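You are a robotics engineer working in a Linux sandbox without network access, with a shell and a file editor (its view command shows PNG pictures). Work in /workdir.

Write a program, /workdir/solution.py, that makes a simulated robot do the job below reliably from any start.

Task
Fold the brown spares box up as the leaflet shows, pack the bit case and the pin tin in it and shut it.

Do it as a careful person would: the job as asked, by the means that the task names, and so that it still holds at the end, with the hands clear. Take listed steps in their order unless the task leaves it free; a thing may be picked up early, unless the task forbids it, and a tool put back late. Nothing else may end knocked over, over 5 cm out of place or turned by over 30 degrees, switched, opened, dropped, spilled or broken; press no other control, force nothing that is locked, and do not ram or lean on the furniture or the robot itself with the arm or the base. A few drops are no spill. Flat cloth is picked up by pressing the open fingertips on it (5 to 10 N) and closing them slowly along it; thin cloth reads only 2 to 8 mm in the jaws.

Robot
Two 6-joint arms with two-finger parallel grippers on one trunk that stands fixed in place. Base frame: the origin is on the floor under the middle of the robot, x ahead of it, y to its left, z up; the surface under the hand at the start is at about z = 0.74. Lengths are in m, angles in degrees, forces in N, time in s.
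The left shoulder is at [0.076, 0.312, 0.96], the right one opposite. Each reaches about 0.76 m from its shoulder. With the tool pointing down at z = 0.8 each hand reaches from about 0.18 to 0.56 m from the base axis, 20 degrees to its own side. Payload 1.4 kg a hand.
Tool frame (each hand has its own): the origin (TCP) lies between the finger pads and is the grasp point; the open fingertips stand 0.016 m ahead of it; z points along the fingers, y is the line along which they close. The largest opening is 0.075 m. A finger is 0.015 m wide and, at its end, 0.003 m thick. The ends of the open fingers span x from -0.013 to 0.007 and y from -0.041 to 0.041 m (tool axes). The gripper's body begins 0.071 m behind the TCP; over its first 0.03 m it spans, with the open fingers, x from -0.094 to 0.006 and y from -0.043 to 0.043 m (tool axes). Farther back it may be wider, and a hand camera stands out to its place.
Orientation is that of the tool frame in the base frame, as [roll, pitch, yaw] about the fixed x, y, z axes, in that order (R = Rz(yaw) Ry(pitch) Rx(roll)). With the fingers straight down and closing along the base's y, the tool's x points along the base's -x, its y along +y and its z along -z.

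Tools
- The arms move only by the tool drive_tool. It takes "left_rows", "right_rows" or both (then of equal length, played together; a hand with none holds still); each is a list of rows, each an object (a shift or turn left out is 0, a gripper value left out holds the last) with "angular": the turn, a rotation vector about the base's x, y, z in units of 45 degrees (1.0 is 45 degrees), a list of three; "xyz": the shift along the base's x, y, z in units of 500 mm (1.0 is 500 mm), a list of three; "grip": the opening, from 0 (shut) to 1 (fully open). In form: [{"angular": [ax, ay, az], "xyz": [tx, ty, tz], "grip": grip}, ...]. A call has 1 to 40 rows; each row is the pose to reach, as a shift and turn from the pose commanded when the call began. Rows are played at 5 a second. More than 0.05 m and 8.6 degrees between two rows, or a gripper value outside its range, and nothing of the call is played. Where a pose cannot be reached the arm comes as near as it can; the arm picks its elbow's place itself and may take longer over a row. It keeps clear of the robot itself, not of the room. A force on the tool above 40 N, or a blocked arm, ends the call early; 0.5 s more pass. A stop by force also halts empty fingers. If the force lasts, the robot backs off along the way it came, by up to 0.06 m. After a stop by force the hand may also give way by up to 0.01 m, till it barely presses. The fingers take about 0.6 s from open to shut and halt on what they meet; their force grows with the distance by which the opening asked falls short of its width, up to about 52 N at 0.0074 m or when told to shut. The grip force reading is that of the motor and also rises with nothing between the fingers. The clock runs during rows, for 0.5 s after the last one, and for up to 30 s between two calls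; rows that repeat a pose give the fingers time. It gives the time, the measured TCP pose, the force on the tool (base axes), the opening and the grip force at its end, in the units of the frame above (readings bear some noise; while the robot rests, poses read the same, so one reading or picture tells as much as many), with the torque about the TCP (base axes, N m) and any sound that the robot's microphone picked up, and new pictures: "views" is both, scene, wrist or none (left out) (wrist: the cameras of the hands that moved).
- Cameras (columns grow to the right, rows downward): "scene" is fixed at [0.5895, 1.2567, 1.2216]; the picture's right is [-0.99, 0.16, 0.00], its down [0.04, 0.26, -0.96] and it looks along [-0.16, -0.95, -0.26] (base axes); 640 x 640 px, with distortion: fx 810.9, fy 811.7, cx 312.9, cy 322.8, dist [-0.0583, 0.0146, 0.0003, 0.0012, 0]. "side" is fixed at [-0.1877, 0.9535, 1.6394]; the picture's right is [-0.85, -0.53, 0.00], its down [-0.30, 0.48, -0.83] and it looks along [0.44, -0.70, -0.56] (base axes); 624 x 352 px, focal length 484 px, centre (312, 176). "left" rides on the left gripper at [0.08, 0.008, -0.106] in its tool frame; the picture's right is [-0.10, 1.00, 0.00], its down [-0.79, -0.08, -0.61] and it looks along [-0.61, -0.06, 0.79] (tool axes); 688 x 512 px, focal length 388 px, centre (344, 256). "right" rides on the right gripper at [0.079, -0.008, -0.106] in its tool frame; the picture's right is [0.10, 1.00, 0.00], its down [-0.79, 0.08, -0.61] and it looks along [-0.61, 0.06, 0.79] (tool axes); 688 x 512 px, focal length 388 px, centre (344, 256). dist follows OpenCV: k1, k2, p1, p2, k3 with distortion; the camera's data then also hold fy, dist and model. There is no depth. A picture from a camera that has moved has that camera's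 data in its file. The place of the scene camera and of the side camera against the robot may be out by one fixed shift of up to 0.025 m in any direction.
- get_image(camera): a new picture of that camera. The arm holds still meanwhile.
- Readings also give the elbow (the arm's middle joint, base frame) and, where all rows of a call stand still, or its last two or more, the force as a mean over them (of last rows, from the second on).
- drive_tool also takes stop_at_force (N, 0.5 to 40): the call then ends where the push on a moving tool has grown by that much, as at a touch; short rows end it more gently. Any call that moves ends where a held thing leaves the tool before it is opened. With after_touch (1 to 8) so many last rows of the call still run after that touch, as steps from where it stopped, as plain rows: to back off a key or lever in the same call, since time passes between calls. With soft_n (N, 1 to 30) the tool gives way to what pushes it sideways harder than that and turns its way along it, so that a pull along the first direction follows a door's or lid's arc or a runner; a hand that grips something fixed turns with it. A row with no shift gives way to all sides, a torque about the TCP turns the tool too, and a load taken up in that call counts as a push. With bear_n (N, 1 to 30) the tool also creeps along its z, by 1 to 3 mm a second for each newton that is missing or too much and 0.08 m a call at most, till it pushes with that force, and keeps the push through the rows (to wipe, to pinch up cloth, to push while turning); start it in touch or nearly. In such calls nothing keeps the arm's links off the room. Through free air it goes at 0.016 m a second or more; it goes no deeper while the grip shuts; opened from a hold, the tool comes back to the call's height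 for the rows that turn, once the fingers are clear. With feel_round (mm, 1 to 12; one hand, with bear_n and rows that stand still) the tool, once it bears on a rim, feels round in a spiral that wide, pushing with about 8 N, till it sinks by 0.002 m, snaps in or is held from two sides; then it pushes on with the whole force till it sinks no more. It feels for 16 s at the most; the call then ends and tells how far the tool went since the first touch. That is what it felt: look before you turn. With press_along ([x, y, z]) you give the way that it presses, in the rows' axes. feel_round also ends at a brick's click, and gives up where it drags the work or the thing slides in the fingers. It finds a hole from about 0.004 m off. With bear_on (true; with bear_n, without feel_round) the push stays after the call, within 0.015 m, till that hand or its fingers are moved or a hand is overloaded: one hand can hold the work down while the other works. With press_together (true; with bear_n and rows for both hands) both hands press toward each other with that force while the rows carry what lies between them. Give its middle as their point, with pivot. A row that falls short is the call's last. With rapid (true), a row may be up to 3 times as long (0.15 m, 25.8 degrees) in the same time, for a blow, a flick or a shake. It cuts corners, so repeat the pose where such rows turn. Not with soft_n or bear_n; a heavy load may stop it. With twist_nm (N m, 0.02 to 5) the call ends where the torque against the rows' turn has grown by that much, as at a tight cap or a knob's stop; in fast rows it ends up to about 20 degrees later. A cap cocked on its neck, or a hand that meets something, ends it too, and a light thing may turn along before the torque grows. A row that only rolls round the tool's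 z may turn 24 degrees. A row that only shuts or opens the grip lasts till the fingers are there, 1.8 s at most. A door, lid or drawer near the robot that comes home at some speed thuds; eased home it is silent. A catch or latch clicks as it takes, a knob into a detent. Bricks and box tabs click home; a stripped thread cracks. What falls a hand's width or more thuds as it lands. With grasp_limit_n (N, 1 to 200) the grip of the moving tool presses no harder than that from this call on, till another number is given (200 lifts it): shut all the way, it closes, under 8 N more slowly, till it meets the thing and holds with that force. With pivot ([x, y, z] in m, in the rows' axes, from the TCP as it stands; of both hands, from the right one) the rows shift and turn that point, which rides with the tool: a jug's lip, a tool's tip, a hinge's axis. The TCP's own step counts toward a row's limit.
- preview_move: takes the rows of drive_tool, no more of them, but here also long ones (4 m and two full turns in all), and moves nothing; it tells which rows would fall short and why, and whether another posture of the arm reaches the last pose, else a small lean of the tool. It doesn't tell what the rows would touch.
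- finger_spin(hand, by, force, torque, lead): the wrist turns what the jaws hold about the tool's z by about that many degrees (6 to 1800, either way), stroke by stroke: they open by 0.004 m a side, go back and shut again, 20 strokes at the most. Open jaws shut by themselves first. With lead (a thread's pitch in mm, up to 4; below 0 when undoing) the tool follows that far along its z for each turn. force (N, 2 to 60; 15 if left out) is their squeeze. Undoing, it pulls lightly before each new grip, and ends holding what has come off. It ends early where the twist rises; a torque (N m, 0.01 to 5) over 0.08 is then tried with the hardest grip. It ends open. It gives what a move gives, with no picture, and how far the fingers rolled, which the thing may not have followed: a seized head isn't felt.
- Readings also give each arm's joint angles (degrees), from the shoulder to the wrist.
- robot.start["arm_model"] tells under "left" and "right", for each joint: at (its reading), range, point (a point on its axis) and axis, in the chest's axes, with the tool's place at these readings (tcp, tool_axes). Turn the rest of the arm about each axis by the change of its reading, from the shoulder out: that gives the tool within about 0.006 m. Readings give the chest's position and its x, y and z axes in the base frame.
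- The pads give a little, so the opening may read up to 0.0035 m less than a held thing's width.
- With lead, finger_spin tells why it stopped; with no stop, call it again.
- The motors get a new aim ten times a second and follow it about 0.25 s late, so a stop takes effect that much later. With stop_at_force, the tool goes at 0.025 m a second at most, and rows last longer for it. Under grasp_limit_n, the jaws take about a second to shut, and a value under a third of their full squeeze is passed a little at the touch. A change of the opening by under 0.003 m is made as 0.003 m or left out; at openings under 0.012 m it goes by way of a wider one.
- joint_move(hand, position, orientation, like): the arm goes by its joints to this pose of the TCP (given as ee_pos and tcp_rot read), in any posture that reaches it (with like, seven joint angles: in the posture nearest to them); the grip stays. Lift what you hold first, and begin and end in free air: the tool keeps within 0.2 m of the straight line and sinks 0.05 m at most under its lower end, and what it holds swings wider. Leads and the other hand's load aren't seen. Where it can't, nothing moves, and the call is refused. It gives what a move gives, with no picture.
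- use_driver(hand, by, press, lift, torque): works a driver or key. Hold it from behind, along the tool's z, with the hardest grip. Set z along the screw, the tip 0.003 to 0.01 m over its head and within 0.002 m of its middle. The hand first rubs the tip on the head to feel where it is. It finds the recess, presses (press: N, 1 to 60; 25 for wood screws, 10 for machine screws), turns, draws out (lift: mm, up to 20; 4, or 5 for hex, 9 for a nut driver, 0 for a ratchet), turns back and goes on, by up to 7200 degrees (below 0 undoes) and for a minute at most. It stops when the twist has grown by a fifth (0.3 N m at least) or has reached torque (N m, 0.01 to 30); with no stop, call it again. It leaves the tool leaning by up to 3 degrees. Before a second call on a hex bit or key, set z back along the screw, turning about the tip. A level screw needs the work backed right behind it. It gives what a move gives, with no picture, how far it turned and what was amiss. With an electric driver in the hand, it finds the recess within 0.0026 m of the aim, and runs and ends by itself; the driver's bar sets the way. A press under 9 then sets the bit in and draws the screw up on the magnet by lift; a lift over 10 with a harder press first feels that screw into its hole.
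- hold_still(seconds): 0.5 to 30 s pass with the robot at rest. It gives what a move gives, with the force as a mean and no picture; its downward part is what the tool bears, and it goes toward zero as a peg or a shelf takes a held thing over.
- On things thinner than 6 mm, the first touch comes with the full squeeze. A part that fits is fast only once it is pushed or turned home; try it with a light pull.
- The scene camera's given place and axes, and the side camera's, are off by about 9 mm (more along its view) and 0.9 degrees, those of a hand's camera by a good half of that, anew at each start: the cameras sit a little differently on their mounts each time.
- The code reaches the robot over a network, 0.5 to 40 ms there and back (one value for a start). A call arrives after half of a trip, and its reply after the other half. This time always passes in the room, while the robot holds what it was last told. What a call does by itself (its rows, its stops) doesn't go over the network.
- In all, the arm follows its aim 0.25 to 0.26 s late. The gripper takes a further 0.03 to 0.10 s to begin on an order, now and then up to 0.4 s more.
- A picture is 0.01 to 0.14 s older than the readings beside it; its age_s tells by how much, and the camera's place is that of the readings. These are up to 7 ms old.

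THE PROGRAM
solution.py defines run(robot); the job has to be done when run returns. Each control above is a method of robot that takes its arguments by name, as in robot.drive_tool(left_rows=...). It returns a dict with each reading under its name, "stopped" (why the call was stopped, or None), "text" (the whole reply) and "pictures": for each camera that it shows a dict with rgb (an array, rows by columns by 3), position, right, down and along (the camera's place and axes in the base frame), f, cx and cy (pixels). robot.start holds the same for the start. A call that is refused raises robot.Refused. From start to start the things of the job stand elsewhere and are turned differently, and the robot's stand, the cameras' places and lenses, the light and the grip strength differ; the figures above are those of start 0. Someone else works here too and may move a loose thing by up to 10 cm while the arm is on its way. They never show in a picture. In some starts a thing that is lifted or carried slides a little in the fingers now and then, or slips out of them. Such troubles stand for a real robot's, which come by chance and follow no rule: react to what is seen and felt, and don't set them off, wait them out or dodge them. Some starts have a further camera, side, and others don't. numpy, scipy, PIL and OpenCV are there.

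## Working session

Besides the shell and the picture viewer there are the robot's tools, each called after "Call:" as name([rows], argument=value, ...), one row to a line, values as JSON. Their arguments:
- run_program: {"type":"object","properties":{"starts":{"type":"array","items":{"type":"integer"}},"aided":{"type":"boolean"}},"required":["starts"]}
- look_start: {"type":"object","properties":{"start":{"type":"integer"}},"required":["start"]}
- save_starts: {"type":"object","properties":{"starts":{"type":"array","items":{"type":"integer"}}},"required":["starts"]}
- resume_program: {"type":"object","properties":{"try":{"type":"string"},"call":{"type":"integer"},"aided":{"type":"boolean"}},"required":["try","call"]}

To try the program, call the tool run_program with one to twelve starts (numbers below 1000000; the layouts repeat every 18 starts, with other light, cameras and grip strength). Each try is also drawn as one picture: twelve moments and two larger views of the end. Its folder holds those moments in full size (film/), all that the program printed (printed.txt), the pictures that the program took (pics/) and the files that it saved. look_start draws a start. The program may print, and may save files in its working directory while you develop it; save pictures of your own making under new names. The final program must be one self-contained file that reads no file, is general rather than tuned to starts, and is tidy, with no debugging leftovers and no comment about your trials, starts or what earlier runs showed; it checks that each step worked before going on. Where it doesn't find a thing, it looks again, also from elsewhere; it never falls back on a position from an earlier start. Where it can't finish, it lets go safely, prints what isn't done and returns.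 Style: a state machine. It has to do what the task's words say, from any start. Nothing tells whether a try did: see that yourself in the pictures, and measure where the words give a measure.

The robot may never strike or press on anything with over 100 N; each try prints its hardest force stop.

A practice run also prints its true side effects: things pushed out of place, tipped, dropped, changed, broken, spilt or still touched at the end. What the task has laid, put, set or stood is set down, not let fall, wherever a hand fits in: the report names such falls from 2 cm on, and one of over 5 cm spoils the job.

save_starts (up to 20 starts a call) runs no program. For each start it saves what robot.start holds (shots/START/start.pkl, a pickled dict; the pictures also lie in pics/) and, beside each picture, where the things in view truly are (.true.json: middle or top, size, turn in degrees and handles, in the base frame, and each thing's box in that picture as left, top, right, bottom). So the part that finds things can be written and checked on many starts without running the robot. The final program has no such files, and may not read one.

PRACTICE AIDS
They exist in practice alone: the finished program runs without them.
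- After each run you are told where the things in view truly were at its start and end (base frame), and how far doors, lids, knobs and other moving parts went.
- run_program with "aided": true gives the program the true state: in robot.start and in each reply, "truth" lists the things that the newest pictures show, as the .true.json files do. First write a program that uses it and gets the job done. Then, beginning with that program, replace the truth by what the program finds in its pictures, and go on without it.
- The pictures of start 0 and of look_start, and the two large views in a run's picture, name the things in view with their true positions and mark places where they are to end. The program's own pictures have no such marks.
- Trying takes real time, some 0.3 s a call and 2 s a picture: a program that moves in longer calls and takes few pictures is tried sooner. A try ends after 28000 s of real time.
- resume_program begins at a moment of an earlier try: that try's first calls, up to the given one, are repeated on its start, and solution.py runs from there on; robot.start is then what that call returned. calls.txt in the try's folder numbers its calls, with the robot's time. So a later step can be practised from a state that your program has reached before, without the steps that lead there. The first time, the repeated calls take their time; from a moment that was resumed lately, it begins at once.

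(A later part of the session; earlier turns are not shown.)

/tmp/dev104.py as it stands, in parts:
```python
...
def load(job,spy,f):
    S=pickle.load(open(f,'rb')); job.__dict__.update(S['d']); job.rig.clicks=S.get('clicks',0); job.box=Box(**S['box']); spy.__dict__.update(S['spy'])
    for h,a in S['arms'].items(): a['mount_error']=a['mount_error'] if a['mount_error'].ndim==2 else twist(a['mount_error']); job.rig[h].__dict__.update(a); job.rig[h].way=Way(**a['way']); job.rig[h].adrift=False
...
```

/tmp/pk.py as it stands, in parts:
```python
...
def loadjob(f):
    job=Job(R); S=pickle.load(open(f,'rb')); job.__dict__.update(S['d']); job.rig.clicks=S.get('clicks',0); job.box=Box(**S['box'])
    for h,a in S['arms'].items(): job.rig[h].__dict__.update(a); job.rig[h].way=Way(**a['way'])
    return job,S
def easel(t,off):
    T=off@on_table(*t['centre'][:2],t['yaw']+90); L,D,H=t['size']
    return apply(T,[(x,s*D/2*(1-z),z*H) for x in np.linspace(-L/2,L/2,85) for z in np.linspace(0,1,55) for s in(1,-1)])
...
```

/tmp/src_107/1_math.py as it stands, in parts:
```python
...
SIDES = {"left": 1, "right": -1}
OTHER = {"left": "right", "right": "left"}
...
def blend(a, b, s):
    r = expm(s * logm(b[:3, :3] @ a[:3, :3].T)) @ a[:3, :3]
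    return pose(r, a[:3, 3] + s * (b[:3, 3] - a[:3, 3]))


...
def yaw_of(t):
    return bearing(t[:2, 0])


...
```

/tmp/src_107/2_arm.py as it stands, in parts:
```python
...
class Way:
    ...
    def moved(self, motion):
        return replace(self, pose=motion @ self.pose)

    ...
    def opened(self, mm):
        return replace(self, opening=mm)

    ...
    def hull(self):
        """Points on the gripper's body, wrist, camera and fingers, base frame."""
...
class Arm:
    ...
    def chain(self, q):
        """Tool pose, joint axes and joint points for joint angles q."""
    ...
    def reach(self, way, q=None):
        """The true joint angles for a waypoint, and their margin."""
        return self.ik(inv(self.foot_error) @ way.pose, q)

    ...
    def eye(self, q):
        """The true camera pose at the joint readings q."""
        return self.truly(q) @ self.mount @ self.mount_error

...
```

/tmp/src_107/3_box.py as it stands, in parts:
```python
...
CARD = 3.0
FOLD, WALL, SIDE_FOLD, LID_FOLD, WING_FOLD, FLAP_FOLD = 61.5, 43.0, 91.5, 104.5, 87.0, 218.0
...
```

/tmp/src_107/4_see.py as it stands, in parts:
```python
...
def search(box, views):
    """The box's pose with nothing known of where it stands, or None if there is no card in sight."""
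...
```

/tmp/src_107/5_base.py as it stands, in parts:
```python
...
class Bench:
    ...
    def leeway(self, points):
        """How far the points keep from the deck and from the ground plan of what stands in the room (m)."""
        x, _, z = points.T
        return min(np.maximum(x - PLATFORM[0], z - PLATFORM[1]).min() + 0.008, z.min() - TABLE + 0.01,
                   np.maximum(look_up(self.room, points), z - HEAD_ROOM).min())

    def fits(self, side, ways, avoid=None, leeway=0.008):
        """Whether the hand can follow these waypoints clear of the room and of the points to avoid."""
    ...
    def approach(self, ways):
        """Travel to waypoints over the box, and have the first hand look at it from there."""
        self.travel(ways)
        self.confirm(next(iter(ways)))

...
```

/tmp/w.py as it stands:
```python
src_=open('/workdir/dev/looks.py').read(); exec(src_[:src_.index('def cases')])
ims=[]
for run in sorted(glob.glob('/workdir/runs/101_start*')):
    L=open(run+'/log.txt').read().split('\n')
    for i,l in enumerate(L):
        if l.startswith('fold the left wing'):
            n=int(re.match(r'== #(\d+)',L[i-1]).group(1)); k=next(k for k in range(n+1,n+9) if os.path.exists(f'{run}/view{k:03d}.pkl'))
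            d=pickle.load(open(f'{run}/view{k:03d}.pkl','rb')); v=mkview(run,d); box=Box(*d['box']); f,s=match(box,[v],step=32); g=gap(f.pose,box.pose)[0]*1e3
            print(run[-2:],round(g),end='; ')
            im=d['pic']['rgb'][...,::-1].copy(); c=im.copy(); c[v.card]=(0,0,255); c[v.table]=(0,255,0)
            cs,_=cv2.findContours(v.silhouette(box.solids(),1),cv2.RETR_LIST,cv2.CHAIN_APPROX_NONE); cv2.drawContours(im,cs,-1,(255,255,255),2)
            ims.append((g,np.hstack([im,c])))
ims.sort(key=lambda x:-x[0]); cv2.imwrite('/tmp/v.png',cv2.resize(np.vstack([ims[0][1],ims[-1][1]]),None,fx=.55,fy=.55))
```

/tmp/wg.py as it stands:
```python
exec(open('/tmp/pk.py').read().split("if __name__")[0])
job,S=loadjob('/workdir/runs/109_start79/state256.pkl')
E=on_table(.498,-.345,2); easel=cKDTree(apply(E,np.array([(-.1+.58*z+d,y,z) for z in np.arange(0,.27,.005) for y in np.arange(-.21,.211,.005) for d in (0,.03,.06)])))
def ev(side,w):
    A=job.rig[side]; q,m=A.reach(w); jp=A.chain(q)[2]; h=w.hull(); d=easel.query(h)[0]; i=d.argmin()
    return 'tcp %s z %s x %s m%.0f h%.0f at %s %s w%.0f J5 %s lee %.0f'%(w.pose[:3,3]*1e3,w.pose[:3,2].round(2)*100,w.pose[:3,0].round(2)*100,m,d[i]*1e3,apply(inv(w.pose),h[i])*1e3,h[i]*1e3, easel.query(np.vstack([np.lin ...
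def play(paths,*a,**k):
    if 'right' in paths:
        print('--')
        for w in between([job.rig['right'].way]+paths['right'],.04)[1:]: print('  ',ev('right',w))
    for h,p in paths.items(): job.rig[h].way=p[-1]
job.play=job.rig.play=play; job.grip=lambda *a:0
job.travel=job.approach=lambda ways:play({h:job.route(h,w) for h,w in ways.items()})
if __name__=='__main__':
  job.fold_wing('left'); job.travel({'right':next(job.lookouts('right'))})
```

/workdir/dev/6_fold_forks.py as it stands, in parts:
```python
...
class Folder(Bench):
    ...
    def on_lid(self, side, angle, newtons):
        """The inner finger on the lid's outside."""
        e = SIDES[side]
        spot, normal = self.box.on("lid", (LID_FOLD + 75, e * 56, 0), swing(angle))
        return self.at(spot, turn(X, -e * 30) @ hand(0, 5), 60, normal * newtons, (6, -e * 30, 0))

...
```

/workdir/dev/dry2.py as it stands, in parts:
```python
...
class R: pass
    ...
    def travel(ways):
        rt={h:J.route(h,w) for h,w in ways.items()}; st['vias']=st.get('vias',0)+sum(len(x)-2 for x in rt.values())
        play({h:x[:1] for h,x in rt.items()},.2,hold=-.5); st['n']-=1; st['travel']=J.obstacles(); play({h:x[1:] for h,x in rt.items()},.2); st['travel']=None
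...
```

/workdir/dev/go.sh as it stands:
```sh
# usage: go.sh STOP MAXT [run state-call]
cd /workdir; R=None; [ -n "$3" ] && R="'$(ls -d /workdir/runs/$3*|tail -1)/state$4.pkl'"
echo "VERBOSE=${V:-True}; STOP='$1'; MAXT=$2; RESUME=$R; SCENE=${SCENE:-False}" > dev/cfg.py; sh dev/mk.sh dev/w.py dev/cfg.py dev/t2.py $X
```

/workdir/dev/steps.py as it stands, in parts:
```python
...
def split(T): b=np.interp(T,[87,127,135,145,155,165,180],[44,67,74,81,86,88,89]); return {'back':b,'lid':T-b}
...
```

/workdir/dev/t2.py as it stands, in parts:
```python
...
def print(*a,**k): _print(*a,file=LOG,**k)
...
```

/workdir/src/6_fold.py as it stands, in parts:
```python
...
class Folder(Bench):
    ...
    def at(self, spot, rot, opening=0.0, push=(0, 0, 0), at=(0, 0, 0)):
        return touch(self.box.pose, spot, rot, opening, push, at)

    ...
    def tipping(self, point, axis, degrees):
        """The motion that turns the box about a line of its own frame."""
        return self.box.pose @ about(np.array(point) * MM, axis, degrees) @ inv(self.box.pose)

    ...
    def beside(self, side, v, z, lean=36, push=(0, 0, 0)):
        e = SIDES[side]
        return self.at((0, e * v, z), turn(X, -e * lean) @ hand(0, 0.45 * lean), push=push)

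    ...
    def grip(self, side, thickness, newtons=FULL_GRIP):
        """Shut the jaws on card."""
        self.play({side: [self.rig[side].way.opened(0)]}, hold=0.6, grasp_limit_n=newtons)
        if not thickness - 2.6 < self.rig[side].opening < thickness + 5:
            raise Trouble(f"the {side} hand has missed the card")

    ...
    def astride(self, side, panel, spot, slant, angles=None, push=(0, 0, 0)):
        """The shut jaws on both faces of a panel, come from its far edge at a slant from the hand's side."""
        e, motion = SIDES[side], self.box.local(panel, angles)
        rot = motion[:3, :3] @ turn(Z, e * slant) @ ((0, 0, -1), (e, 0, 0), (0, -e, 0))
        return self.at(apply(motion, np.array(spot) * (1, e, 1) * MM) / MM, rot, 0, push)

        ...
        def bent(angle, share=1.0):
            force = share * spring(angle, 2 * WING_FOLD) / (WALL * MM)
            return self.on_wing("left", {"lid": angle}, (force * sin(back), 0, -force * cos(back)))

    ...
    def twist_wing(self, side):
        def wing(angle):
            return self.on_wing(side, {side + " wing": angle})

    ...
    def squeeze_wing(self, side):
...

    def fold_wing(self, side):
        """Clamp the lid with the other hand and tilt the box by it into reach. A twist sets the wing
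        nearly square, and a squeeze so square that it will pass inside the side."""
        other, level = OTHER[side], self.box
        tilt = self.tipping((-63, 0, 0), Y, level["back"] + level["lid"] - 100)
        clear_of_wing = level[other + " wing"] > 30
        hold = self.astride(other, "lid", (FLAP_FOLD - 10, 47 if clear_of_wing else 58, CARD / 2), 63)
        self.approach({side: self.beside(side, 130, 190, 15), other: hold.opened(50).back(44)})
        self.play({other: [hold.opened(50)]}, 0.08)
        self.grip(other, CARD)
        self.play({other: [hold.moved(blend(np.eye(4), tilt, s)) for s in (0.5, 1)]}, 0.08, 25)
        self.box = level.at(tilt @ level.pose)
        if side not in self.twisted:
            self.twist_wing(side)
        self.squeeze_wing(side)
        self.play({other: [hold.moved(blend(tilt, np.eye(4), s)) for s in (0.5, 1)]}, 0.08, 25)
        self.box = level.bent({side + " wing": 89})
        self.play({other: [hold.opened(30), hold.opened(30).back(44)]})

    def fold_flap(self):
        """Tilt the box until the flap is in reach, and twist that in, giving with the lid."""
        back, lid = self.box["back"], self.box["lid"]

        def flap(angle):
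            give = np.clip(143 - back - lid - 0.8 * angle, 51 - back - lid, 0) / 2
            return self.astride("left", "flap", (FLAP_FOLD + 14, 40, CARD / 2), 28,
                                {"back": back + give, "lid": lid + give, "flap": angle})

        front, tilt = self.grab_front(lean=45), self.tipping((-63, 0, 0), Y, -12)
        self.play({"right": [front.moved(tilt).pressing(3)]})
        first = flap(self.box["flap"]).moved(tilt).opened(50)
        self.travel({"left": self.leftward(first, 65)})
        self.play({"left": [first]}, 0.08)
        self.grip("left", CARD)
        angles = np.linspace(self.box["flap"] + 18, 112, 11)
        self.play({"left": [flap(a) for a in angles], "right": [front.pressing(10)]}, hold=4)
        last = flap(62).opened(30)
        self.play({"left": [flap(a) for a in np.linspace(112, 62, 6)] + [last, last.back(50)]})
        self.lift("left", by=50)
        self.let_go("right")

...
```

```bash
cd /workdir; cat > /tmp/wg2.py <<'EOF'
__name__='x'; exec(open('/tmp/wg.py').read())
self=job
for back,lid in ((44,35),(40,28),(46,36)):
 level=job.box=job.box.bent({'back':back,'lid':lid})
 tilt = self.tipping((-63, 0, 0), Y, level["back"] + level["lid"] - 100)
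 for other in ('right','left'):
  for v in ((58,) if other=='right' else (47,)):
   for slant in (63,55,48,42,35,28):
    hold = self.astride(other, "lid", (FLAP_FOLD - 10, v, CARD / 2), slant)
    ways=[hold.opened(50).back(44),hold,hold.moved(blend(np.eye(4),tilt,.5)),hold.moved(tilt)]
    A=job.rig[other]; o=[]
    for w in ways:
        q,m=A.reach(w); jp=A.chain(q)[2]; h=w.hull()
        o.append('m%.0f e%.0f h%.0f w%.0f lee%.0f x%.0f'%(m,np.degrees(q[2]),easel.query(h)[0].min()*1e3,easel.query(np.vstack([np.linspace(jp[i],jp[i+1],10) for i in (2,3,4)]))[0].min()*1e3-38,job.leeway(h)*1e3,h[:,0].max()*1e3))
    print(back,lid,other,slant,' | '.join(o))
EOF
python3 /tmp/wg2.py
```

```text
44 35 right 63 m25 e73 h5 w1 lee-42 x545 | m27 e76 h7 w38 lee-2 x537 | m31 e92 h32 w74 lee-8 x494 | m36 e110 h48 w123 lee-12 x450
44 35 right 55 m32 e62 h3 w31 lee-12 x549 | m33 e65 h4 w59 lee14 x540 | m38 e84 h34 w95 lee8 x493 | m44 e104 h60 w141 lee17 x447
44 35 right 48 m27 e49 h13 w58 lee16 x551 | m37 e54 h20 w80 lee28 x542 | m45 e76 h41 w115 lee32 x492 | m51 e98 h72 w159 lee38 x444
44 35 right 42 m16 e34 h11 w80 lee22 x553 | m27 e43 h37 w99 lee43 x543 | m44 e69 h49 w132 lee47 x491 | m57 e93 h83 w174 lee42 x442
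44 35 right 35 m-90 e11 h19 w101 lee33 x554 | m-90 e3 h44 w120 lee57 x544 | m35 e60 h60 w151 lee53 x490 | m54 e86 h93 w189 lee47 x440
44 35 right 28 m-90 e-3 h33 w118 lee46 x553 | m-90 e3 h52 w134 lee66 x544 | m25 e48 h73 w168 lee61 x488 | m46 e79 h105 w204 lee55 x438
44 35 left 63 m17 e85 h340 w420 lee123 x509 | m27 e92 h300 w380 lee103 x510 | m28 e106 h303 w386 lee148 x464 | m30 e123 h308 w396 lee143 x417
44 35 left 55 m17 e82 h337 w402 lee147 x513 | m30 e89 h300 w365 lee122 x513 | m36 e103 h302 w372 lee168 x466 | m39 e121 h307 w384 lee144 x416
44 35 left 48 m15 e78 h333 w385 lee153 x517 | m27 e85 h299 w350 lee137 x516 | m37 e100 h301 w359 lee181 x468 | m47 e119 h306 w372 lee144 x415
44 35 left 42 m13 e75 h329 w368 lee150 x520 | m24 e82 h298 w337 lee138 x518 | m34 e97 h301 w346 lee181 x470 | m48 e116 h306 w361 lee148 x414
44 35 left 35 m10 e70 h310 w348 lee146 x524 | m21 e78 h283 w320 lee138 x520 | m31 e94 h288 w330 lee182 x471 | m45 e113 h304 w347 lee148 x414
44 35 left 28 m6 e64 h290 w326 lee140 x527 | m17 e73 h268 w302 lee139 x522 | m27 e90 h273 w314 lee182 x473 | m41 e109 h289 w332 lee148 x416
40 28 right 63 m22 e39 h2 w-3 lee-35 x592 | m23 e49 h3 w29 lee5 x580 | m29 e80 h36 w81 lee7 x510 | m37 e111 h69 w146 lee11 x434
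40 28 right 55 m-90 e-14 h3 w14 lee-20 x596 | m-90 e3 h3 w52 lee18 x582 | m36 e69 h39 w102 lee35 x511 | m45 e104 h82 w164 lee25 x431
40 28 right 48 m-90 e17 h8 w35 lee0 x603 | m-90 e23 h16 w65 lee33 x588 | m35 e58 h46 w121 lee45 x511 | m52 e98 h94 w181 lee39 x429
40 28 right 42 m-90 e4 h15 w49 lee21 x608 | m-90 e9 h31 w76 lee48 x592 | m26 e48 h54 w136 lee48 x511 | m58 e93 h103 w194 lee42 x427
40 28 right 35 m-90 e-5 h21 w63 lee38 x613 | m-90 e1 h45 w89 lee61 x596 | m12 e28 h64 w153 lee54 x510 | m50 e86 h114 w208 lee48 x425
40 28 right 28 m-90 e42 h33 w79 lee51 x616 | m-90 e-8 h53 w101 lee67 x599 | m-90 e-1 h75 w165 lee63 x509 | m43 e78 h126 w222 lee56 x422
40 28 left 63 m-2 e60 h340 w421 lee113 x555 | m14 e71 h302 w381 lee94 x552 | m27 e95 h305 w387 lee176 x482 | m30 e124 h314 w404 lee135 x401
40 28 left 55 m-4 e54 h337 w403 lee108 x562 | m10 e65 h302 w366 lee113 x557 | m25 e90 h304 w373 lee186 x484 | m39 e121 h314 w393 lee138 x400
40 28 left 48 m-8 e46 h333 w385 lee102 x568 | m6 e59 h301 w352 lee109 x561 | m22 e87 h303 w360 lee181 x486 | m46 e118 h313 w382 lee147 x399
40 28 left 42 m-12 e38 h329 w369 lee98 x572 | m2 e54 h298 w338 lee106 x563 | m19 e83 h303 w348 lee178 x488 | m44 e115 h312 w371 lee150 x399
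40 28 left 35 m-90 e13 h310 w348 lee94 x576 | m-3 e46 h283 w321 lee101 x566 | m16 e78 h291 w332 lee176 x490 | m40 e112 h312 w358 lee153 x398
40 28 left 28 m-90 e15 h290 w328 lee89 x579 | m-9 e36 h268 w303 lee99 x567 | m12 e74 h275 w316 lee174 x492 | m37 e108 h300 w343 lee153 x401
46 36 right 63 m26 e80 h2 w9 lee-43 x533 | m28 e82 h1 w42 lee-4 x525 | m32 e95 h32 w76 lee-8 x489 | m36 e110 h44 w117 lee-13 x453
46 36 right 55 m33 e70 h12 w36 lee-9 x535 | m35 e72 h12 w63 lee12 x527 | m39 e87 h34 w96 lee8 x488 | m44 e104 h55 w136 lee11 x450
46 36 right 48 m35 e60 h5 w63 lee15 x536 | m41 e63 h28 w83 lee26 x528 | m45 e80 h41 w115 lee25 x487 | m51 e98 h67 w154 lee35 x447
46 36 right 42 m26 e50 h8 w85 lee21 x536 | m35 e54 h37 w102 lee41 x528 | m48 e74 h49 w133 lee44 x486 | m57 e93 h78 w169 lee42 x445
46 36 right 35 m13 e31 h22 w110 lee31 x536 | m24 e41 h42 w124 lee56 x528 | m39 e65 h61 w152 lee52 x484 | m55 e86 h89 w185 lee48 x443
46 36 right 28 m-90 e16 h38 w130 lee44 x535 | m-90 e-12 h52 w140 lee64 x527 | m30 e55 h74 w169 lee60 x483 | m47 e79 h101 w200 lee55 x441
46 36 left 63 m22 e90 h341 w420 lee125 x498 | m27 e97 h300 w380 lee105 x497 | m28 e109 h302 w386 lee141 x458 | m30 e124 h306 w394 lee145 x420
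46 36 left 55 m22 e88 h337 w403 lee150 x502 | m35 e94 h299 w365 lee125 x500 | m37 e106 h301 w372 lee161 x460 | m39 e121 h306 w382 lee145 x418
46 36 left 48 m20 e85 h333 w385 lee165 x504 | m32 e91 h299 w351 lee139 x502 | m41 e104 h301 w359 lee174 x462 | m47 e119 h305 w370 lee145 x418
46 36 left 42 m18 e82 h329 w369 lee163 x507 | m29 e88 h298 w337 lee140 x504 | m38 e101 h300 w346 lee174 x463 | m50 e117 h304 w359 lee146 x417
46 36 left 35 m16 e77 h310 w349 lee160 x510 | m26 e84 h283 w321 lee141 x506 | m35 e98 h289 w331 lee175 x465 | m46 e113 h302 w345 lee151 x417
46 36 left 28 m12 e72 h290 w328 lee155 x512 | m22 e80 h268 w303 lee141 x508 | m31 e94 h273 w314 lee176 x467 | m43 e110 h287 w329 lee151 x419
```

```bash
cd /workdir; python3 - <<'EOF'
import glob,pickle,re
exec(''.join(open(f).read() for f in sorted(glob.glob('/workdir/src/[1-9]_*.py'))))
for d in sorted(glob.glob('runs/10[579]_start*')):
    L=open(d+'/log.txt').read()
    m=re.search(r'== #(\d+) .*\nfold the left wing in',L)
    if not m: continue
    S=pickle.load(open(d+f'/state{m.group(1)}.pkl','rb')); a=S['box']['angles']; T=S['spy']['truth']
    print(d[5:],'seen %.0f %.0f'%(a['back'],a['lid']),'true',T['B back wall']['now'],T['B lid']['now'],(S['box']['pose'][:2,3]*1000).round(),round(yaw_of(S['box']['pose'])))
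EOF
```

```text
105_start100 seen 36 36 true 36.9 36.3 [339. 106.] 7
105_start102 seen 35 38 true 35.5 38.5 [342. 106.] 7
105_start103 seen 37 36 true 38.5 35.5 [343. 106.] 7
105_start104 seen 35 39 true 35.6 39.5 [338. 104.] 7
105_start105 seen 36 38 true 35.6 38.1 [342. 106.] 7
105_start106 seen 39 35 true 38.4 35.4 [342. 105.] 6
105_start107 seen 39 36 true 37.6 37.2 [343. 105.] 7
105_start108 seen 40 34 true 38.5 35.5 [341. 106.] 7
105_start109 seen 40 35 true 37.7 37.7 [342. 105.] 7
105_start110 seen 38 32 true 35.7 35.0 [342. 106.] 6
105_start111 seen 36 36 true 35.9 37.7 [340. 105.] 7
107_start100 seen 35 37 true 35.3 37.4 [340. 105.] 7
107_start101 seen 39 36 true 35.6 38.7 [341. 104.] 7
107_start102 seen 37 37 true 36.7 37.5 [344. 107.] 7
107_start107 seen 40 36 true 39.9 36.4 [345. 105.] 7
107_start112 seen 41 35 true 41.3 34.8 [343. 105.] 7
107_start113 seen 37 36 true 36.0 36.9 [341. 104.] 7
107_start114 seen 36 37 true 36.7 37.3 [340. 104.] 7
107_start115 seen 44 33 true 43.6 32.6 [347. 107.] 7
107_start116 seen 37 36 true 37.3 35.3 [344. 106.] 7
107_start117 seen 40 35 true 37.8 36.7 [343. 104.] 8
107_start118 seen 40 35 true 40.4 33.8 [340. 104.] 7
107_start79 seen 39 35 true 39.1 34.5 [344. 106.] 7
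109_start102 seen 37 36 true 37.9 35.7 [344. 107.] 7
109_start79 seen 40 35 true 40.0 35.2 [343. 106.] 7
```

```bash
cd /workdir; python3 - <<'EOF'
s=open('/tmp/wg2.py').read()
s=s.replace("((44,35),(40,28),(46,36))","((35,37),(39,36))").replace("('right','left')","('right',)").replace("(58,) if","(58,68,76) if").replace("(63,55,48,42,35,28)","(63,55,48,42,35)").replace("print(back,lid,other,","print(back,lid,v,").replace("back(44)","back(44 if v<60 else 34)")
open('/tmp/wg2.py','w').write(s)
EOF
python3 /tmp/wg2.py
```

```text
35 37 58 63 m23 e53 h2 w-2 lee-38 x579 | m24 e59 h5 w30 lee4 x568 | m29 e83 h33 w73 lee-6 x509 | m36 e109 h57 w133 lee1 x445
35 37 58 55 m17 e30 h5 w25 lee-22 x582 | m31 e41 h9 w53 lee17 x570 | m36 e74 h35 w95 lee22 x509 | m44 e103 h69 w151 lee26 x442
35 37 58 48 m-90 e24 h7 w44 lee2 x588 | m-90 e6 h15 w73 lee32 x575 | m41 e64 h41 w115 lee45 x508 | m51 e97 h82 w168 lee37 x439
35 37 58 42 m-90 e9 h10 w59 lee24 x592 | m-90 e16 h28 w85 lee47 x578 | m33 e55 h48 w131 lee48 x507 | m57 e92 h91 w182 lee41 x437
35 37 58 35 m-90 e-1 h19 w75 lee36 x595 | m-90 e5 h43 w98 lee60 x581 | m22 e42 h59 w149 lee54 x506 | m51 e85 h102 w197 lee47 x435
35 37 68 63 m23 e55 h2 w-3 lee-40 x577 | m24 e59 h4 w20 lee-10 x569 | m29 e84 h23 w65 lee-7 x510 | m36 e110 h52 w128 lee1 x446
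35 37 68 55 m20 e35 h6 w21 lee-24 x581 | m30 e43 h8 w44 lee7 x571 | m36 e75 h26 w87 lee22 x510 | m43 e104 h65 w145 lee16 x443
35 37 68 48 m-90 e11 h2 w42 lee-4 x586 | m-90 e25 h9 w63 lee22 x576 | m41 e66 h33 w107 lee35 x509 | m50 e98 h77 w162 lee29 x441
35 37 68 42 m-90 e12 h8 w56 lee17 x590 | m-90 e18 h18 w76 lee37 x579 | m32 e57 h41 w123 lee38 x509 | m56 e93 h85 w176 lee32 x439
35 37 68 35 m-90 e2 h14 w72 lee32 x593 | m-90 e6 h33 w90 lee50 x582 | m22 e45 h52 w141 lee44 x507 | m52 e87 h97 w191 lee37 x436
35 37 76 63 m23 e54 h3 w-12 lee-46 x578 | m23 e59 h3 w12 lee-18 x570 | m28 e84 h16 w60 lee-7 x511 | m35 e111 h49 w124 lee-5 x447
35 37 76 55 m19 e35 h6 w13 lee-30 x582 | m30 e43 h9 w36 lee-5 x572 | m36 e75 h20 w81 lee17 x511 | m43 e105 h63 w141 lee13 x444
35 37 76 48 m-90 e-12 h1 w29 lee-4 x587 | m-90 e7 h4 w57 lee14 x577 | m40 e67 h28 w100 lee27 x510 | m50 e99 h72 w157 lee21 x441
35 37 76 42 m-90 e14 h7 w49 lee14 x591 | m-90 e19 h10 w69 lee29 x580 | m32 e59 h36 w116 lee31 x509 | m56 e94 h81 w171 lee24 x440
35 37 76 35 m-90 e3 h6 w65 lee24 x594 | m-90 e7 h25 w84 lee42 x583 | m23 e47 h47 w134 lee36 x508 | m51 e88 h93 w186 lee29 x437
39 36 58 63 m24 e63 h3 w-1 lee-40 x565 | m25 e67 h3 w33 lee1 x555 | m30 e87 h33 w73 lee-7 x503 | m36 e109 h53 w128 lee-4 x447
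39 36 58 55 m28 e47 h2 w28 lee-19 x568 | m32 e53 h3 w55 lee16 x557 | m37 e78 h35 w95 lee16 x502 | m44 e103 h65 w147 lee25 x444
39 36 58 48 m11 e23 h2 w53 lee9 x572 | m26 e37 h14 w77 lee30 x561 | m44 e70 h41 w115 lee40 x501 | m51 e97 h78 w164 lee37 x442
39 36 58 42 m-90 e13 h10 w69 lee24 x575 | m-90 e21 h30 w93 lee45 x563 | m38 e62 h49 w131 lee48 x500 | m57 e92 h87 w179 lee42 x440
39 36 58 35 m-90 e3 h22 w86 lee35 x577 | m-90 e9 h42 w108 lee59 x565 | m28 e51 h59 w150 lee54 x498 | m52 e85 h98 w194 lee47 x437
39 36 68 63 m24 e64 h2 w-4 lee-41 x564 | m25 e67 h4 w23 lee-11 x556 | m29 e87 h23 w65 lee-14 x504 | m35 e110 h48 w123 lee-4 x448
39 36 68 55 m29 e50 h1 w24 lee-24 x567 | m31 e54 h3 w45 lee6 x559 | m37 e79 h26 w87 lee16 x503 | m43 e104 h61 w141 lee16 x445
39 36 68 48 m15 e31 h3 w48 lee2 x571 | m25 e40 h7 w67 lee20 x562 | m43 e71 h33 w106 lee35 x502 | m50 e99 h73 w158 lee29 x443
39 36 68 42 m-90 e16 h6 w65 lee21 x574 | m-90 e11 h21 w85 lee35 x564 | m37 e63 h41 w123 lee38 x501 | m56 e93 h81 w172 lee32 x441
39 36 68 35 m-90 e5 h17 w82 lee30 x576 | m-90 e10 h32 w99 lee49 x566 | m28 e53 h52 w141 lee44 x499 | m52 e87 h93 w187 lee37 x439
39 36 76 63 m23 e64 h2 w-12 lee-49 x564 | m24 e67 h4 w15 lee-19 x557 | m29 e88 h15 w60 lee-14 x505 | m35 e111 h44 w119 lee-5 x449
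39 36 76 55 m28 e50 h2 w16 lee-24 x568 | m31 e55 h3 w37 lee-6 x559 | m36 e80 h19 w80 lee16 x504 | m43 e105 h59 w136 lee9 x446
39 36 76 48 m15 e33 h2 w41 lee2 x572 | m25 e41 h7 w59 lee12 x563 | m43 e72 h28 w100 lee27 x503 | m50 e99 h68 w153 lee21 x444
39 36 76 42 m-90 e18 h3 w58 lee13 x575 | m-90 e13 h15 w79 lee27 x565 | m37 e65 h36 w116 lee30 x502 | m56 e94 h77 w167 lee24 x442
39 36 76 35 m-90 e6 h11 w75 lee22 x577 | m-90 e11 h24 w92 lee41 x567 | m28 e55 h48 w135 lee36 x500 | m52 e88 h89 w182 lee29 x440
```

```bash
cd /workdir; python3 - <<'EOF'
s=open('src/6_fold.py').read()
a=s.index("    def fold_wing(self, side):"); b=s.index("    def fold_flap(self):")
new='''    def on_lid(self, side):
        """The waypoints from which, and on which, this hand clamps the lid clear of the wing."""
        hold = self.astride(side, "lid", (FLAP_FOLD - 10, 47 if self.box[side + " wing"] > 30 else 58, CARD / 2), 63)
        return [hold.opened(50).back(44), hold.opened(50)]

    def clamp(self, side):
        self.play({side: self.on_lid(side)[1:]}, 0.08)
        self.grip(side, CARD)

    def unclamp(self, side):
        way = self.rig[side].way.opened(30)
        self.play({side: [way, way.back(44)]})

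    def hand_over(self, taker):
        self.travel({taker: self.on_lid(taker)[0]})
        self.clamp(taker)
        self.unclamp(OTHER[taker])

    def rock(self, side, degrees):
        """Tilt the box about the foot of its front by the clamped lid."""
        way, motions = self.rig[side].way, [self.tipping((-63, 0, 0), Y, s * degrees) for s in (0.5, 1)]
        self.play({side: [way.moved(motion) for motion in motions]}, 0.08, 25)
        self.box = self.box.at(motions[-1] @ self.box.pose)

    def fold_wing(self, side):
        """Tilt the box into reach by its lid, with the other hand if that has room, and have that hand hold it.
        A twist sets the wing nearly square, and a squeeze so square that it will pass inside the side."""
        other, tilt = OTHER[side], self.box["back"] + self.box["lid"] - 100
        lifter = next((arm for arm in (other, side) if self.fits(arm, self.on_lid(arm), leeway=0.015)), other)
        self.approach({OTHER[lifter]: self.beside(OTHER[lifter], 130, 190, 15), lifter: self.on_lid(lifter)[0]})
        self.clamp(lifter)
        self.rock(lifter, tilt)
        if lifter == side:
            self.hand_over(other)
        if side not in self.twisted:
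            self.twist_wing(side)
        self.squeeze_wing(side)
        self.box = self.box.bent({side + " wing": 89})
        if lifter == side:
            self.hand_over(side)
        self.rock(lifter, -tilt)
        self.unclamp(lifter)

'''
open('src/6_fold.py','w').write(s[:a]+new+s[b:])
EOF
awk 'length>120' src/*.py; sed -i 's/^if __name__.*/if __name__=="__main__":/' /tmp/wg.py; python3 /tmp/wg.py | uniq | cut -c1-200;  python3 dev/dry2.py v 7 12 3 | grep wing; cat > /tmp/lf.py <<'EOF'
exec(open('/tmp/pk.py').read().split("if __name__")[0])
for d in sorted(glob.glob('/workdir/runs/10[579]_start*')):
    L=open(d+'/log.txt').read(); o=[]
    for side in SIDES:
        m=re.search(r'== #(\d+) .*\nfold the %s wing in'%side,L)
        if not m: continue
        job,S=loadjob(d+f'/state{m.group(1)}.pkl')
        o.append([(a[0],job.fits(a,job.on_lid(a),leeway=.015),round(min(job.leeway(w.hull()) for w in job.on_lid(a))*1e3),round(min(job.rig[a].reach(w)[1] for w in job.on_lid(a)))) for a in (OTHER[side],side)])
    print(d[14:],int(d.split('start')[1])%18,*o)
EOF
python3 /tmp/lf.py
```

```text
--
   tcp [331.2  -4.6 923.9] z [  5.  21. -98.] x [-20. -95. -22.] m34 h154 at [  5.  -64.1 -46.1] [390.8 -32.5 967.8] w225 J5 [ 347.5   31.  1105.6] lee 78
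   tcp [336.1  -9.1 928.1] z [  5.  23. -97.] x [-44. -87. -22.] m34 h149 at [  5.  -56.6 -46.1] [382.6 -48.7 968.6] w210 J5 [ 363.8   19.1 1109.7] lee 91
   tcp [341.  -13.6 932.4] z [  5.  24. -97.] x [-65. -73. -22.] m33 h151 at [  5.  -49.1 -46.1] [372.8 -59.7 970.2] w195 J5 [ 378.3    4.9 1113.1] lee 88
   tcp [345.9 -18.1 936.6] z [  6.  25. -97.] x [-81. -55. -19.] m34 h146 at [-51.5 -41.6 -46.1] [409.1 -34.8 984. ] w181 J5 [ 390.3  -11.1 1115.9] lee 78
   tcp [350.8 -22.6 940.9] z [  7.  26. -96.] x [-93. -33. -16.] m34 h122 at [-94. -43. -71.] [ 448.6  -49.4 1014.7] w168 J5 [ 399.6  -28.2 1118.2] lee 72
   tcp [355.7 -27.1 945.1] z [  9.  27. -96.] x [-99.  -9. -11.] m35 h103 at [-94. -43. -71.] [ 447.7  -79.  1012.8] w158 J5 [ 405.7  -45.6 1120.2] lee 60
--
   tcp [355.7 -27.1 945.1] z [  9.  27. -96.] x [-99.  -9. -11.] m35 h103 at [-94. -43. -71.] [ 447.7  -79.  1012.8] w158 J5 [ 405.7  -45.6 1120.2] lee 60
   tcp [355.7 -27.1 976.7] z [ 16.  26. -95.] x [-93. -28. -24.] m32 h134 at [-94. -43. -71.] [ 445.7  -59.  1058.1] w188 J5 [ 388.9  -34.9 1158.5] lee 68
   tcp [ 355.7  -27.1 1008.4] z [ 24.  27. -93.] x [-82. -46. -34.] m29 h172 at [-94. -43. -71.] [ 438.2  -39.4 1102.1] w219 J5 [ 369.9  -27.6 1194.5] lee 76
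   tcp [ 355.7  -27.1 1040. ] z [ 31.  29. -91.] x [-67. -61. -42.] m27 h200 at [ 5. -3. 16.] [ 359.4  -27.8 1023.4] w251 J5 [ 349.7  -24.1 1228. ] lee 92
   tcp [ 390.4   -9.3 1040. ] z [ 32.  28. -91.] x [-68. -60. -42.] m24 h163 at [  5. -28.  16.] [ 410.5  -28.8 1023.4] w234 J5 [ 384.4   -6.3 1227.8] lee 84
   tcp [ 392.5   -7.4 1024.1] z [ 32.  44. -84.] x [-52. -66. -55.] m40 h155 at [  5.  -46.9 -33.7] [ 416.6  -54.  1048.7] w219 J5 [ 378.3  -31.5 1210.2] lee 73
   tcp [ 394.7   -5.5 1008.1] z [ 28.  60. -75.] x [-33. -67. -66.] m54 h141 at [  5.  -51.6 -46.1] [ 426.7  -58.8 1039. ] w200 J5 [ 377.9  -56.8 1188. ] lee 47
   tcp [396.9  -3.6 992.2] z [ 21.  73. -65.] x [-14. -64. -76.] m57 h128 at [  5.  -53.  -58.6] [ 435.4  -62.6 1028.2] w179 J5 [ 383.5  -80.3 1161.9] lee 21
   tcp [399.1  -1.7 976.2] z [ 10.  83. -55.] x [  4. -56. -83.] m45 h89 at [ 95. -15. -91.] [ 408.6 -130.8  948.9] w156 J5 [ 395.3 -100.4 1132.4] lee -8
   tcp [401.2   0.3 960.3] z [ -3.  89. -45.] x [ 21. -43. -88.] m33 h51 at [ 95. -15. -91.] [ 438.4 -120.3  920.2] w125 J5 [ 413.1 -115.7 1100.2] lee -1
--
   tcp [400.6  19.9 950.5] z [ -3.  89. -45.] x [ 21. -43. -88.] m35 h51 at [  95.  -15. -121.] [ 438.6 -127.5  923.8] w126 J5 [ 410.5  -95.4 1091.8] lee -7
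   tcp [399.9  39.6 940.6] z [ -3.  89. -45.] x [ 21. -43. -88.] m36 h54 at [  95.  -15. -121.] [ 438.  -107.8  914. ] w129 J5 [ 408.1  -75.1 1083.2] lee -4
--
   tcp [399.9  39.6 940.6] z [ -3.  89. -45.] x [ 21. -43. -88.] m36 h54 at [  95.  -15. -121.] [ 438.  -107.8  914. ] w129 J5 [ 408.1  -75.1 1083.2] lee -4
--
   tcp [399.9  39.6 940.6] z [ -3.  89. -45.] x [ 21. -43. -88.] m36 h54 at [  95.  -15. -121.] [ 438.  -107.8  914. ] w129 J5 [ 408.1  -75.1 1083.2] lee -4
--
   tcp [399.9  39.6 940.6] z [ -3.  89. -45.] x [ 21. -43. -88.] m36 h54 at [  95.  -15. -121.] [ 438.  -107.8  914. ] w129 J5 [ 408.1  -75.1 1083.2] lee -4
   tcp [400.6  19.9 950.5] z [ -3.  89. -45.] x [ 21. -43. -88.] m35 h51 at [  95.  -15. -121.] [ 438.6 -127.5  923.8] w126 J5 [ 410.5  -95.4 1091.8] lee -7
   tcp [401.2   0.3 960.3] z [ -3.  89. -45.] x [ 21. -43. -88.] m33 h51 at [ 95. -15. -91.] [ 438.4 -120.3  920.2] w125 J5 [ 413.1 -115.7 1100.2] lee -1
--
   tcp [401.2   0.3 960.3] z [ -3.  89. -45.] x [ 21. -43. -88.] m33 h51 at [ 95. -15. -91.] [ 438.4 -120.3  920.2] w125 J5 [ 413.1 -115.7 1100.2] lee -1
   tcp [384.6  -0.6 951.2] z [  2.  78. -63.] x [ 12. -63. -77.] m47 h84 at [ 95. -15. -91.] [ 408.2 -130.1  937.1] w155 J5 [ 392.4  -84.6 1113.9] lee -5
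   tcp [367.9  -1.5 942.1] z [  5.  62. -79.] x [  1. -79. -62.] m57 h118 at [ 95. -15. -91.] [ 379.  -132.7  955.8] w183 J5 [ 375.   -47.9 1120.4] lee 17
   tcp [351.2  -2.3 933. ] z [  6.  42. -90.] x [-10. -90. -43.] m46 h145 at [  5.  -59.9 -58.6] [406.6 -38.5 984.6] w205 J5 [ 361.3   -8.  1117.9] lee 47
   tcp [334.6  -3.2 923.9] z [  5.  21. -98.] x [-20. -95. -22.] m34 h152 at [  5.  -64.1 -46.1] [394.2 -31.1 967.8] w224 J5 [ 350.9   32.3 1105.5] lee 75
7  fold the left wing in  air=8#23 vias 0 t448 cpu0.5
7  fold the right wing in  air=7#15 vias 0 t494 cpu0.4
12  fold the left wing in  air=8#23 vias 0 t452 cpu0.4
12  fold the right wing in  air=7#15 easel=19#10 vias 0 t497 cpu0.4
3  fold the left wing in  air=8#23 vias 0 t449 cpu0.5
3  fold the right wing in  air=7#15 vias 0 t494 cpu0.4
105_start100 10 [('r', True, 90, 27), ('l', True, 55, 13)] [('l', True, 64, 17), ('r', True, 94, 28)]
105_start101 11
105_start102 12 [('r', True, 40, 22), ('l', True, 95, 8)] [('l', True, 100, 13), ('r', True, 42, 22)]
105_start103 13 [('r', True, 45, 24), ('l', True, 96, 7)] [('l', True, 99, 9), ('r', True, 46, 24)]
105_start104 14 [('r', True, 40, 25), ('l', True, 96, 13)] [('l', True, 99, 18), ('r', True, 40, 25)]
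105_start105 15 [('r', True, 41, 24), ('l', True, 95, 12)] [('l', True, 99, 16), ('r', True, 41, 25)]
105_start106 16 [('r', True, 66, 24), ('l', True, 97, 8)] [('l', True, 99, 11), ('r', True, 68, 24)]
105_start107 17 [('r', True, 98, 24), ('l', True, 98, 14)] [('l', True, 101, 18), ('r', True, 101, 24)]
105_start108 0 [('r', True, 98, 23), ('l', True, 59, 13)] [('l', True, 70, 17), ('r', True, 100, 24)]
105_start109 1 [('r', True, 99, 24), ('l', True, 53, 10)] [('l', True, 63, 12), ('r', True, 101, 24)]
105_start110 2 [('r', True, 87, 25), ('l', False, 57, 0)] [('l', False, 67, 3), ('r', True, 88, 25)]
105_start111 3 [('r', True, 19, 25), ('l', True, 95, 7)] [('l', True, 97, 10), ('r', True, 20, 25)]
107_start100 10 [('r', True, 87, 27), ('l', True, 59, 13)] [('l', True, 67, 17), ('r', True, 93, 28)]
107_start101 11 [('r', True, 88, 22), ('l', True, 97, 8)] [('l', True, 101, 14), ('r', True, 90, 22)]
107_start102 12 [('r', True, 41, 22), ('l', True, 96, 8)] [('l', True, 100, 12), ('r', True, 42, 22)]
107_start107 17 [('r', True, 99, 24), ('l', True, 99, 17)] [('l', True, 102, 19), ('r', True, 102, 24)]
107_start112 4 [('r', True, 100, 24), ('l', True, 100, 15)] [('l', True, 102, 18), ('r', True, 102, 24)]
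107_start113 5 [('r', True, 96, 23), ('l', True, 96, 11)] [('l', True, 99, 15), ('r', True, 99, 23)]
107_start114 6 [('r', False, 10, 25), ('l', True, 95, 8)] [('l', True, 98, 10), ('r', False, 12, 25)]
107_start115 7 [('r', False, -39, 24), ('l', True, 102, 10)] [('l', True, 104, 11), ('r', False, -36, 24)]
107_start116 8 [('r', True, 96, 24), ('l', False, 8, 7)] [('l', True, 19, 11), ('r', True, 98, 25)]
107_start117 9 [('r', True, 98, 23), ('l', True, 53, 11)] [('l', True, 65, 18), ('r', True, 101, 24)]
107_start118 10 [('r', True, 98, 28), ('l', True, 62, 16)] [('l', True, 72, 18), ('r', True, 96, 28)]
107_start79 7 [('r', False, -41, 23), ('l', True, 97, 4)] [('l', True, 99, 6), ('r', False, -37, 23)]
109_start102 12 [('r', True, 39, 22), ('l', True, 96, 7)] [('l', True, 100, 10), ('r', True, 43, 22)]
109_start79 7 [('r', False, -40, 24), ('l', True, 99, 7)] [('l', True, 102, 9), ('r', False, -36, 24)]
```

```bash
cd /workdir; python3 - <<'EOF'
s=open('src/6_fold.py').read()
s=s.replace('''(FLAP_FOLD - 10, 47 if self.box[side + " wing"] > 30 else 58, CARD / 2), 63)''','''(FLAP_FOLD - 10, 47, CARD / 2), 63)''')
s=s.replace('''        lifter = next((arm for arm in (other, side) if self.fits(arm, self.on_lid(arm), leeway=0.015)), other)
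''','''        lifter = max(other, side, key=lambda arm: min(0.015, self.leeway(self.on_lid(arm)[0].hull())))
''')
s=s.replace('''        self.box = self.box.bent({side + " wing": 89})
        if lifter''','''        self.box = self.box.bent({side + " wing": 89})
        if lifter''')
open('src/6_fold.py','w').write(s)
EOF
python3 /tmp/lf.py | cut -c1-110;  python3 dev/dry2.py v 7 | grep wing; V=True sh dev/go.sh 'flap' 3 109_start79 256
```

```text
105_start100 10 [('r', True, 92, 28), ('l', True, 66, 16)] [('l', True, 64, 17), ('r', True, 95, 28)]
105_start101 11
105_start102 12 [('r', True, 48, 22), ('l', True, 95, 12)] [('l', True, 100, 13), ('r', True, 50, 22)]
105_start103 13 [('r', True, 56, 24), ('l', True, 96, 11)] [('l', True, 99, 9), ('r', True, 57, 24)]
105_start104 14 [('r', True, 51, 25), ('l', True, 96, 17)] [('l', True, 99, 18), ('r', True, 51, 25)]
105_start105 15 [('r', True, 51, 25), ('l', True, 95, 15)] [('l', True, 99, 16), ('r', True, 51, 25)]
105_start106 16 [('r', True, 77, 25), ('l', True, 97, 11)] [('l', True, 99, 11), ('r', True, 79, 25)]
105_start107 17 [('r', True, 98, 24), ('l', True, 98, 17)] [('l', True, 101, 18), ('r', True, 101, 24)]
105_start108 0 [('r', True, 98, 24), ('l', True, 70, 16)] [('l', True, 70, 17), ('r', True, 100, 24)]
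105_start109 1 [('r', True, 99, 24), ('l', True, 64, 13)] [('l', True, 63, 12), ('r', True, 101, 24)]
105_start110 2 [('r', True, 88, 25), ('l', True, 68, 3)] [('l', False, 67, 3), ('r', True, 89, 26)]
105_start111 3 [('r', True, 30, 26), ('l', True, 95, 10)] [('l', True, 97, 10), ('r', True, 31, 26)]
107_start100 10 [('r', True, 88, 27), ('l', True, 70, 16)] [('l', True, 67, 17), ('r', True, 94, 28)]
107_start101 11 [('r', True, 97, 22), ('l', True, 97, 11)] [('l', True, 101, 14), ('r', True, 101, 23)]
107_start102 12 [('r', True, 49, 22), ('l', True, 96, 11)] [('l', True, 100, 12), ('r', True, 51, 23)]
107_start107 17 [('r', True, 99, 24), ('l', True, 99, 20)] [('l', True, 102, 19), ('r', True, 102, 25)]
107_start112 4 [('r', True, 100, 24), ('l', True, 100, 18)] [('l', True, 102, 18), ('r', True, 102, 25)]
107_start113 5 [('r', True, 96, 23), ('l', True, 96, 14)] [('l', True, 99, 15), ('r', True, 99, 23)]
107_start114 6 [('r', True, 21, 25), ('l', True, 95, 11)] [('l', True, 98, 10), ('r', True, 23, 25)]
107_start115 7 [('r', False, -28, 24), ('l', True, 102, 13)] [('l', True, 104, 11), ('r', False, -25, 24)]
107_start116 8 [('r', True, 96, 25), ('l', True, 19, 10)] [('l', True, 19, 11), ('r', True, 98, 25)]
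107_start117 9 [('r', True, 98, 23), ('l', True, 64, 14)] [('l', True, 65, 18), ('r', True, 101, 24)]
107_start118 10 [('r', True, 98, 28), ('l', True, 73, 19)] [('l', True, 72, 18), ('r', True, 97, 28)]
107_start79 7 [('r', False, -30, 23), ('l', True, 97, 7)] [('l', True, 99, 6), ('r', False, -26, 24)]
109_start102 12 [('r', True, 47, 22), ('l', True, 96, 11)] [('l', True, 100, 10), ('r', True, 51, 22)]
109_start79 7 [('r', False, -29, 24), ('l', True, 99, 10)] [('l', True, 102, 9), ('r', False, -26, 24)]
7  fold the left wing in  air=8#23 vias 1 t450 cpu0.4
7  fold the right wing in  air=7#15 vias 0 t495 cpu0.4
```

Call:
resume_program(try="109_start79", call=256, aided=true)

```text
start 79: the program ran to its end; ended at 627 s after 45 calls; force stops 0; side effects: none; picture: runs/110_start79/film.png
truly, at the start (base frame, m): brown spares box middle [0.336, 0.039, 0.741], turned -94.0 degrees; bit case middle [0.237, -0.151, 0.749], turned 40.0 degrees; brown spares box inside top [0.338, 0.039, 0.743], turned -94.0 degrees; pin tin middle [0.475, 0.345, 0.749], turned -90.0 degrees; brown spares box right side middle [0.328, -0.074, 0.741], turned to 0.0 degrees (shut 90.0, open 0.0); brown spares box right back ear middle [0.41, -0.08, 0.741], turned to 0.0 degrees (shut 90.0, open 0.0); brown spares box right front ear middle [0.243, -0.067, 0.741], turned to -0.0 degrees (shut 90.0, open 0.0); brown spares box back wall middle [0.419, 0.033, 0.741], turned to -0.0 degrees (shut 90.0, open 0.0); brown spares box front wall middle [0.253, 0.046, 0.741], turned to -0.0 degrees (shut 90.0, open 0.0); brown spares box right lid wing middle [0.492, -0.076, 0.741], turned to 0.0 degrees (shut 90.0, open 0.0); brown spares box wall top middle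 [0.229, 0.048, 0.741], turned to -0.0 degrees (shut 90.0, open 0.0); brown spares box inner wall middle [0.204, 0.05, 0.741], turned to 0.0 degrees (shut 90.0, open 0.0); brown spares box lid middle [0.497, 0.027, 0.741], turned to -0.0 degrees (shut 90.0, open 0.0); brown spares box left side middle [0.345, 0.152, 0.741], turned to 0.0 degrees (shut 90.0, open 0.0); brown spares box left back ear middle [0.428, 0.145, 0.741], turned to 0.0 degrees (shut 90.0, open 0.0); brown spares box left front ear middle [0.26, 0.159, 0.741], turned to -0.0 degrees (shut 90.0, open 0.0)
truly, at the end (base frame, m): brown spares box middle [0.349, 0.121, 0.741], turned -83.0 degrees; bit case middle [0.237, -0.151, 0.749], turned 40.0 degrees; brown spares box inside top [0.351, 0.121, 0.743], turned -83.0 degrees; pin tin middle [0.344, 0.398, 0.749], turned -162.0 degrees; brown spares box left lid wing middle [0.429, 0.216, 0.833], turned to 96.4 degrees (shut 90.0, open 0.0); brown spares box right lid wing middle [0.449, 0.047, 0.833], turned to 96.3 degrees (shut 90.0, open 0.0); brown spares box right side middle [0.36, 0.029, 0.763], turned to 88.5 degrees (shut 90.0, open 0.0); brown spares box left side middle [0.338, 0.212, 0.763], turned to 88.5 degrees (shut 90.0, open 0.0); brown spares box lid flap middle [0.471, 0.135, 0.898], turned to 0.2 degrees (shut 90.0, open 0.0); brown spares box right front ear middle [0.299, 0.049, 0.764], turned to 89.5 degrees (shut 90.0, open 0.0); brown spares box left back ear middle [0.398, 0.195, 0.764], turned to 91.7 degrees (shut 90.0, open 0.0); brown spares box wall top middle [0.291, 0.114, 0.785], turned to 78.4 degrees (shut 90.0, open 0.0); brown spares box left front ear middle [0.283, 0.178, 0.764], turned to 89.5 degrees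 (shut 90.0, open 0.0); brown spares box right back ear middle [0.415, 0.06, 0.764], turned to 90.9 degrees (shut 90.0, open 0.0); brown spares box lid middle [0.454, 0.133, 0.827], turned to 31.5 degrees (shut 90.0, open 0.0); brown spares box inner wall middle [0.295, 0.114, 0.765], turned to 100.4 degrees (shut 90.0, open 0.0)
truly, parts that move: brown spares box right side turns from 90 (shut) to 0 (open) degrees: 0 at the start, 0 to 137.3 on the way, 88.5 at the end; brown spares box right back ear turns from 90 (shut) to 0 (open) degrees: 0 at the start, -6 to 161.7 on the way, 90.9 at the end; brown spares box right front ear turns from 90 (shut) to 0 (open) degrees: -0 at the start, -6 to 156.3 on the way, 89.5 at the end; brown spares box back wall turns from 90 (shut) to 0 (open) degrees: -0 at the start, -0.5 to 57.6 on the way, 44.9 at the end; brown spares box front wall turns from 90 (shut) to 0 (open) degrees: -0 at the start, -0 to 91 on the way, 89.4 at the end; brown spares box right lid wing turns from 90 (shut) to 0 (open) degrees: 0 at the start, 0 to 172 on the way, 96.3 at the end; brown spares box wall top turns from 90 (shut) to 0 (open) degrees: -0 at the start, -0 to 84.2 on the way, 78.4 at the end; brown spares box inner wall turns from 90 (shut) to 0 (open) degrees: 0 at the start, 0 to 110.9 on the way, 100.4 at the end
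calls 301 real 265 troubles 0 == #301 t=627 real=265 bc [ 231.1 -154.4] err[ 2.2 -2.5] -0 pt [342.5 398.2] err[ 4.  -7.4] 1
```

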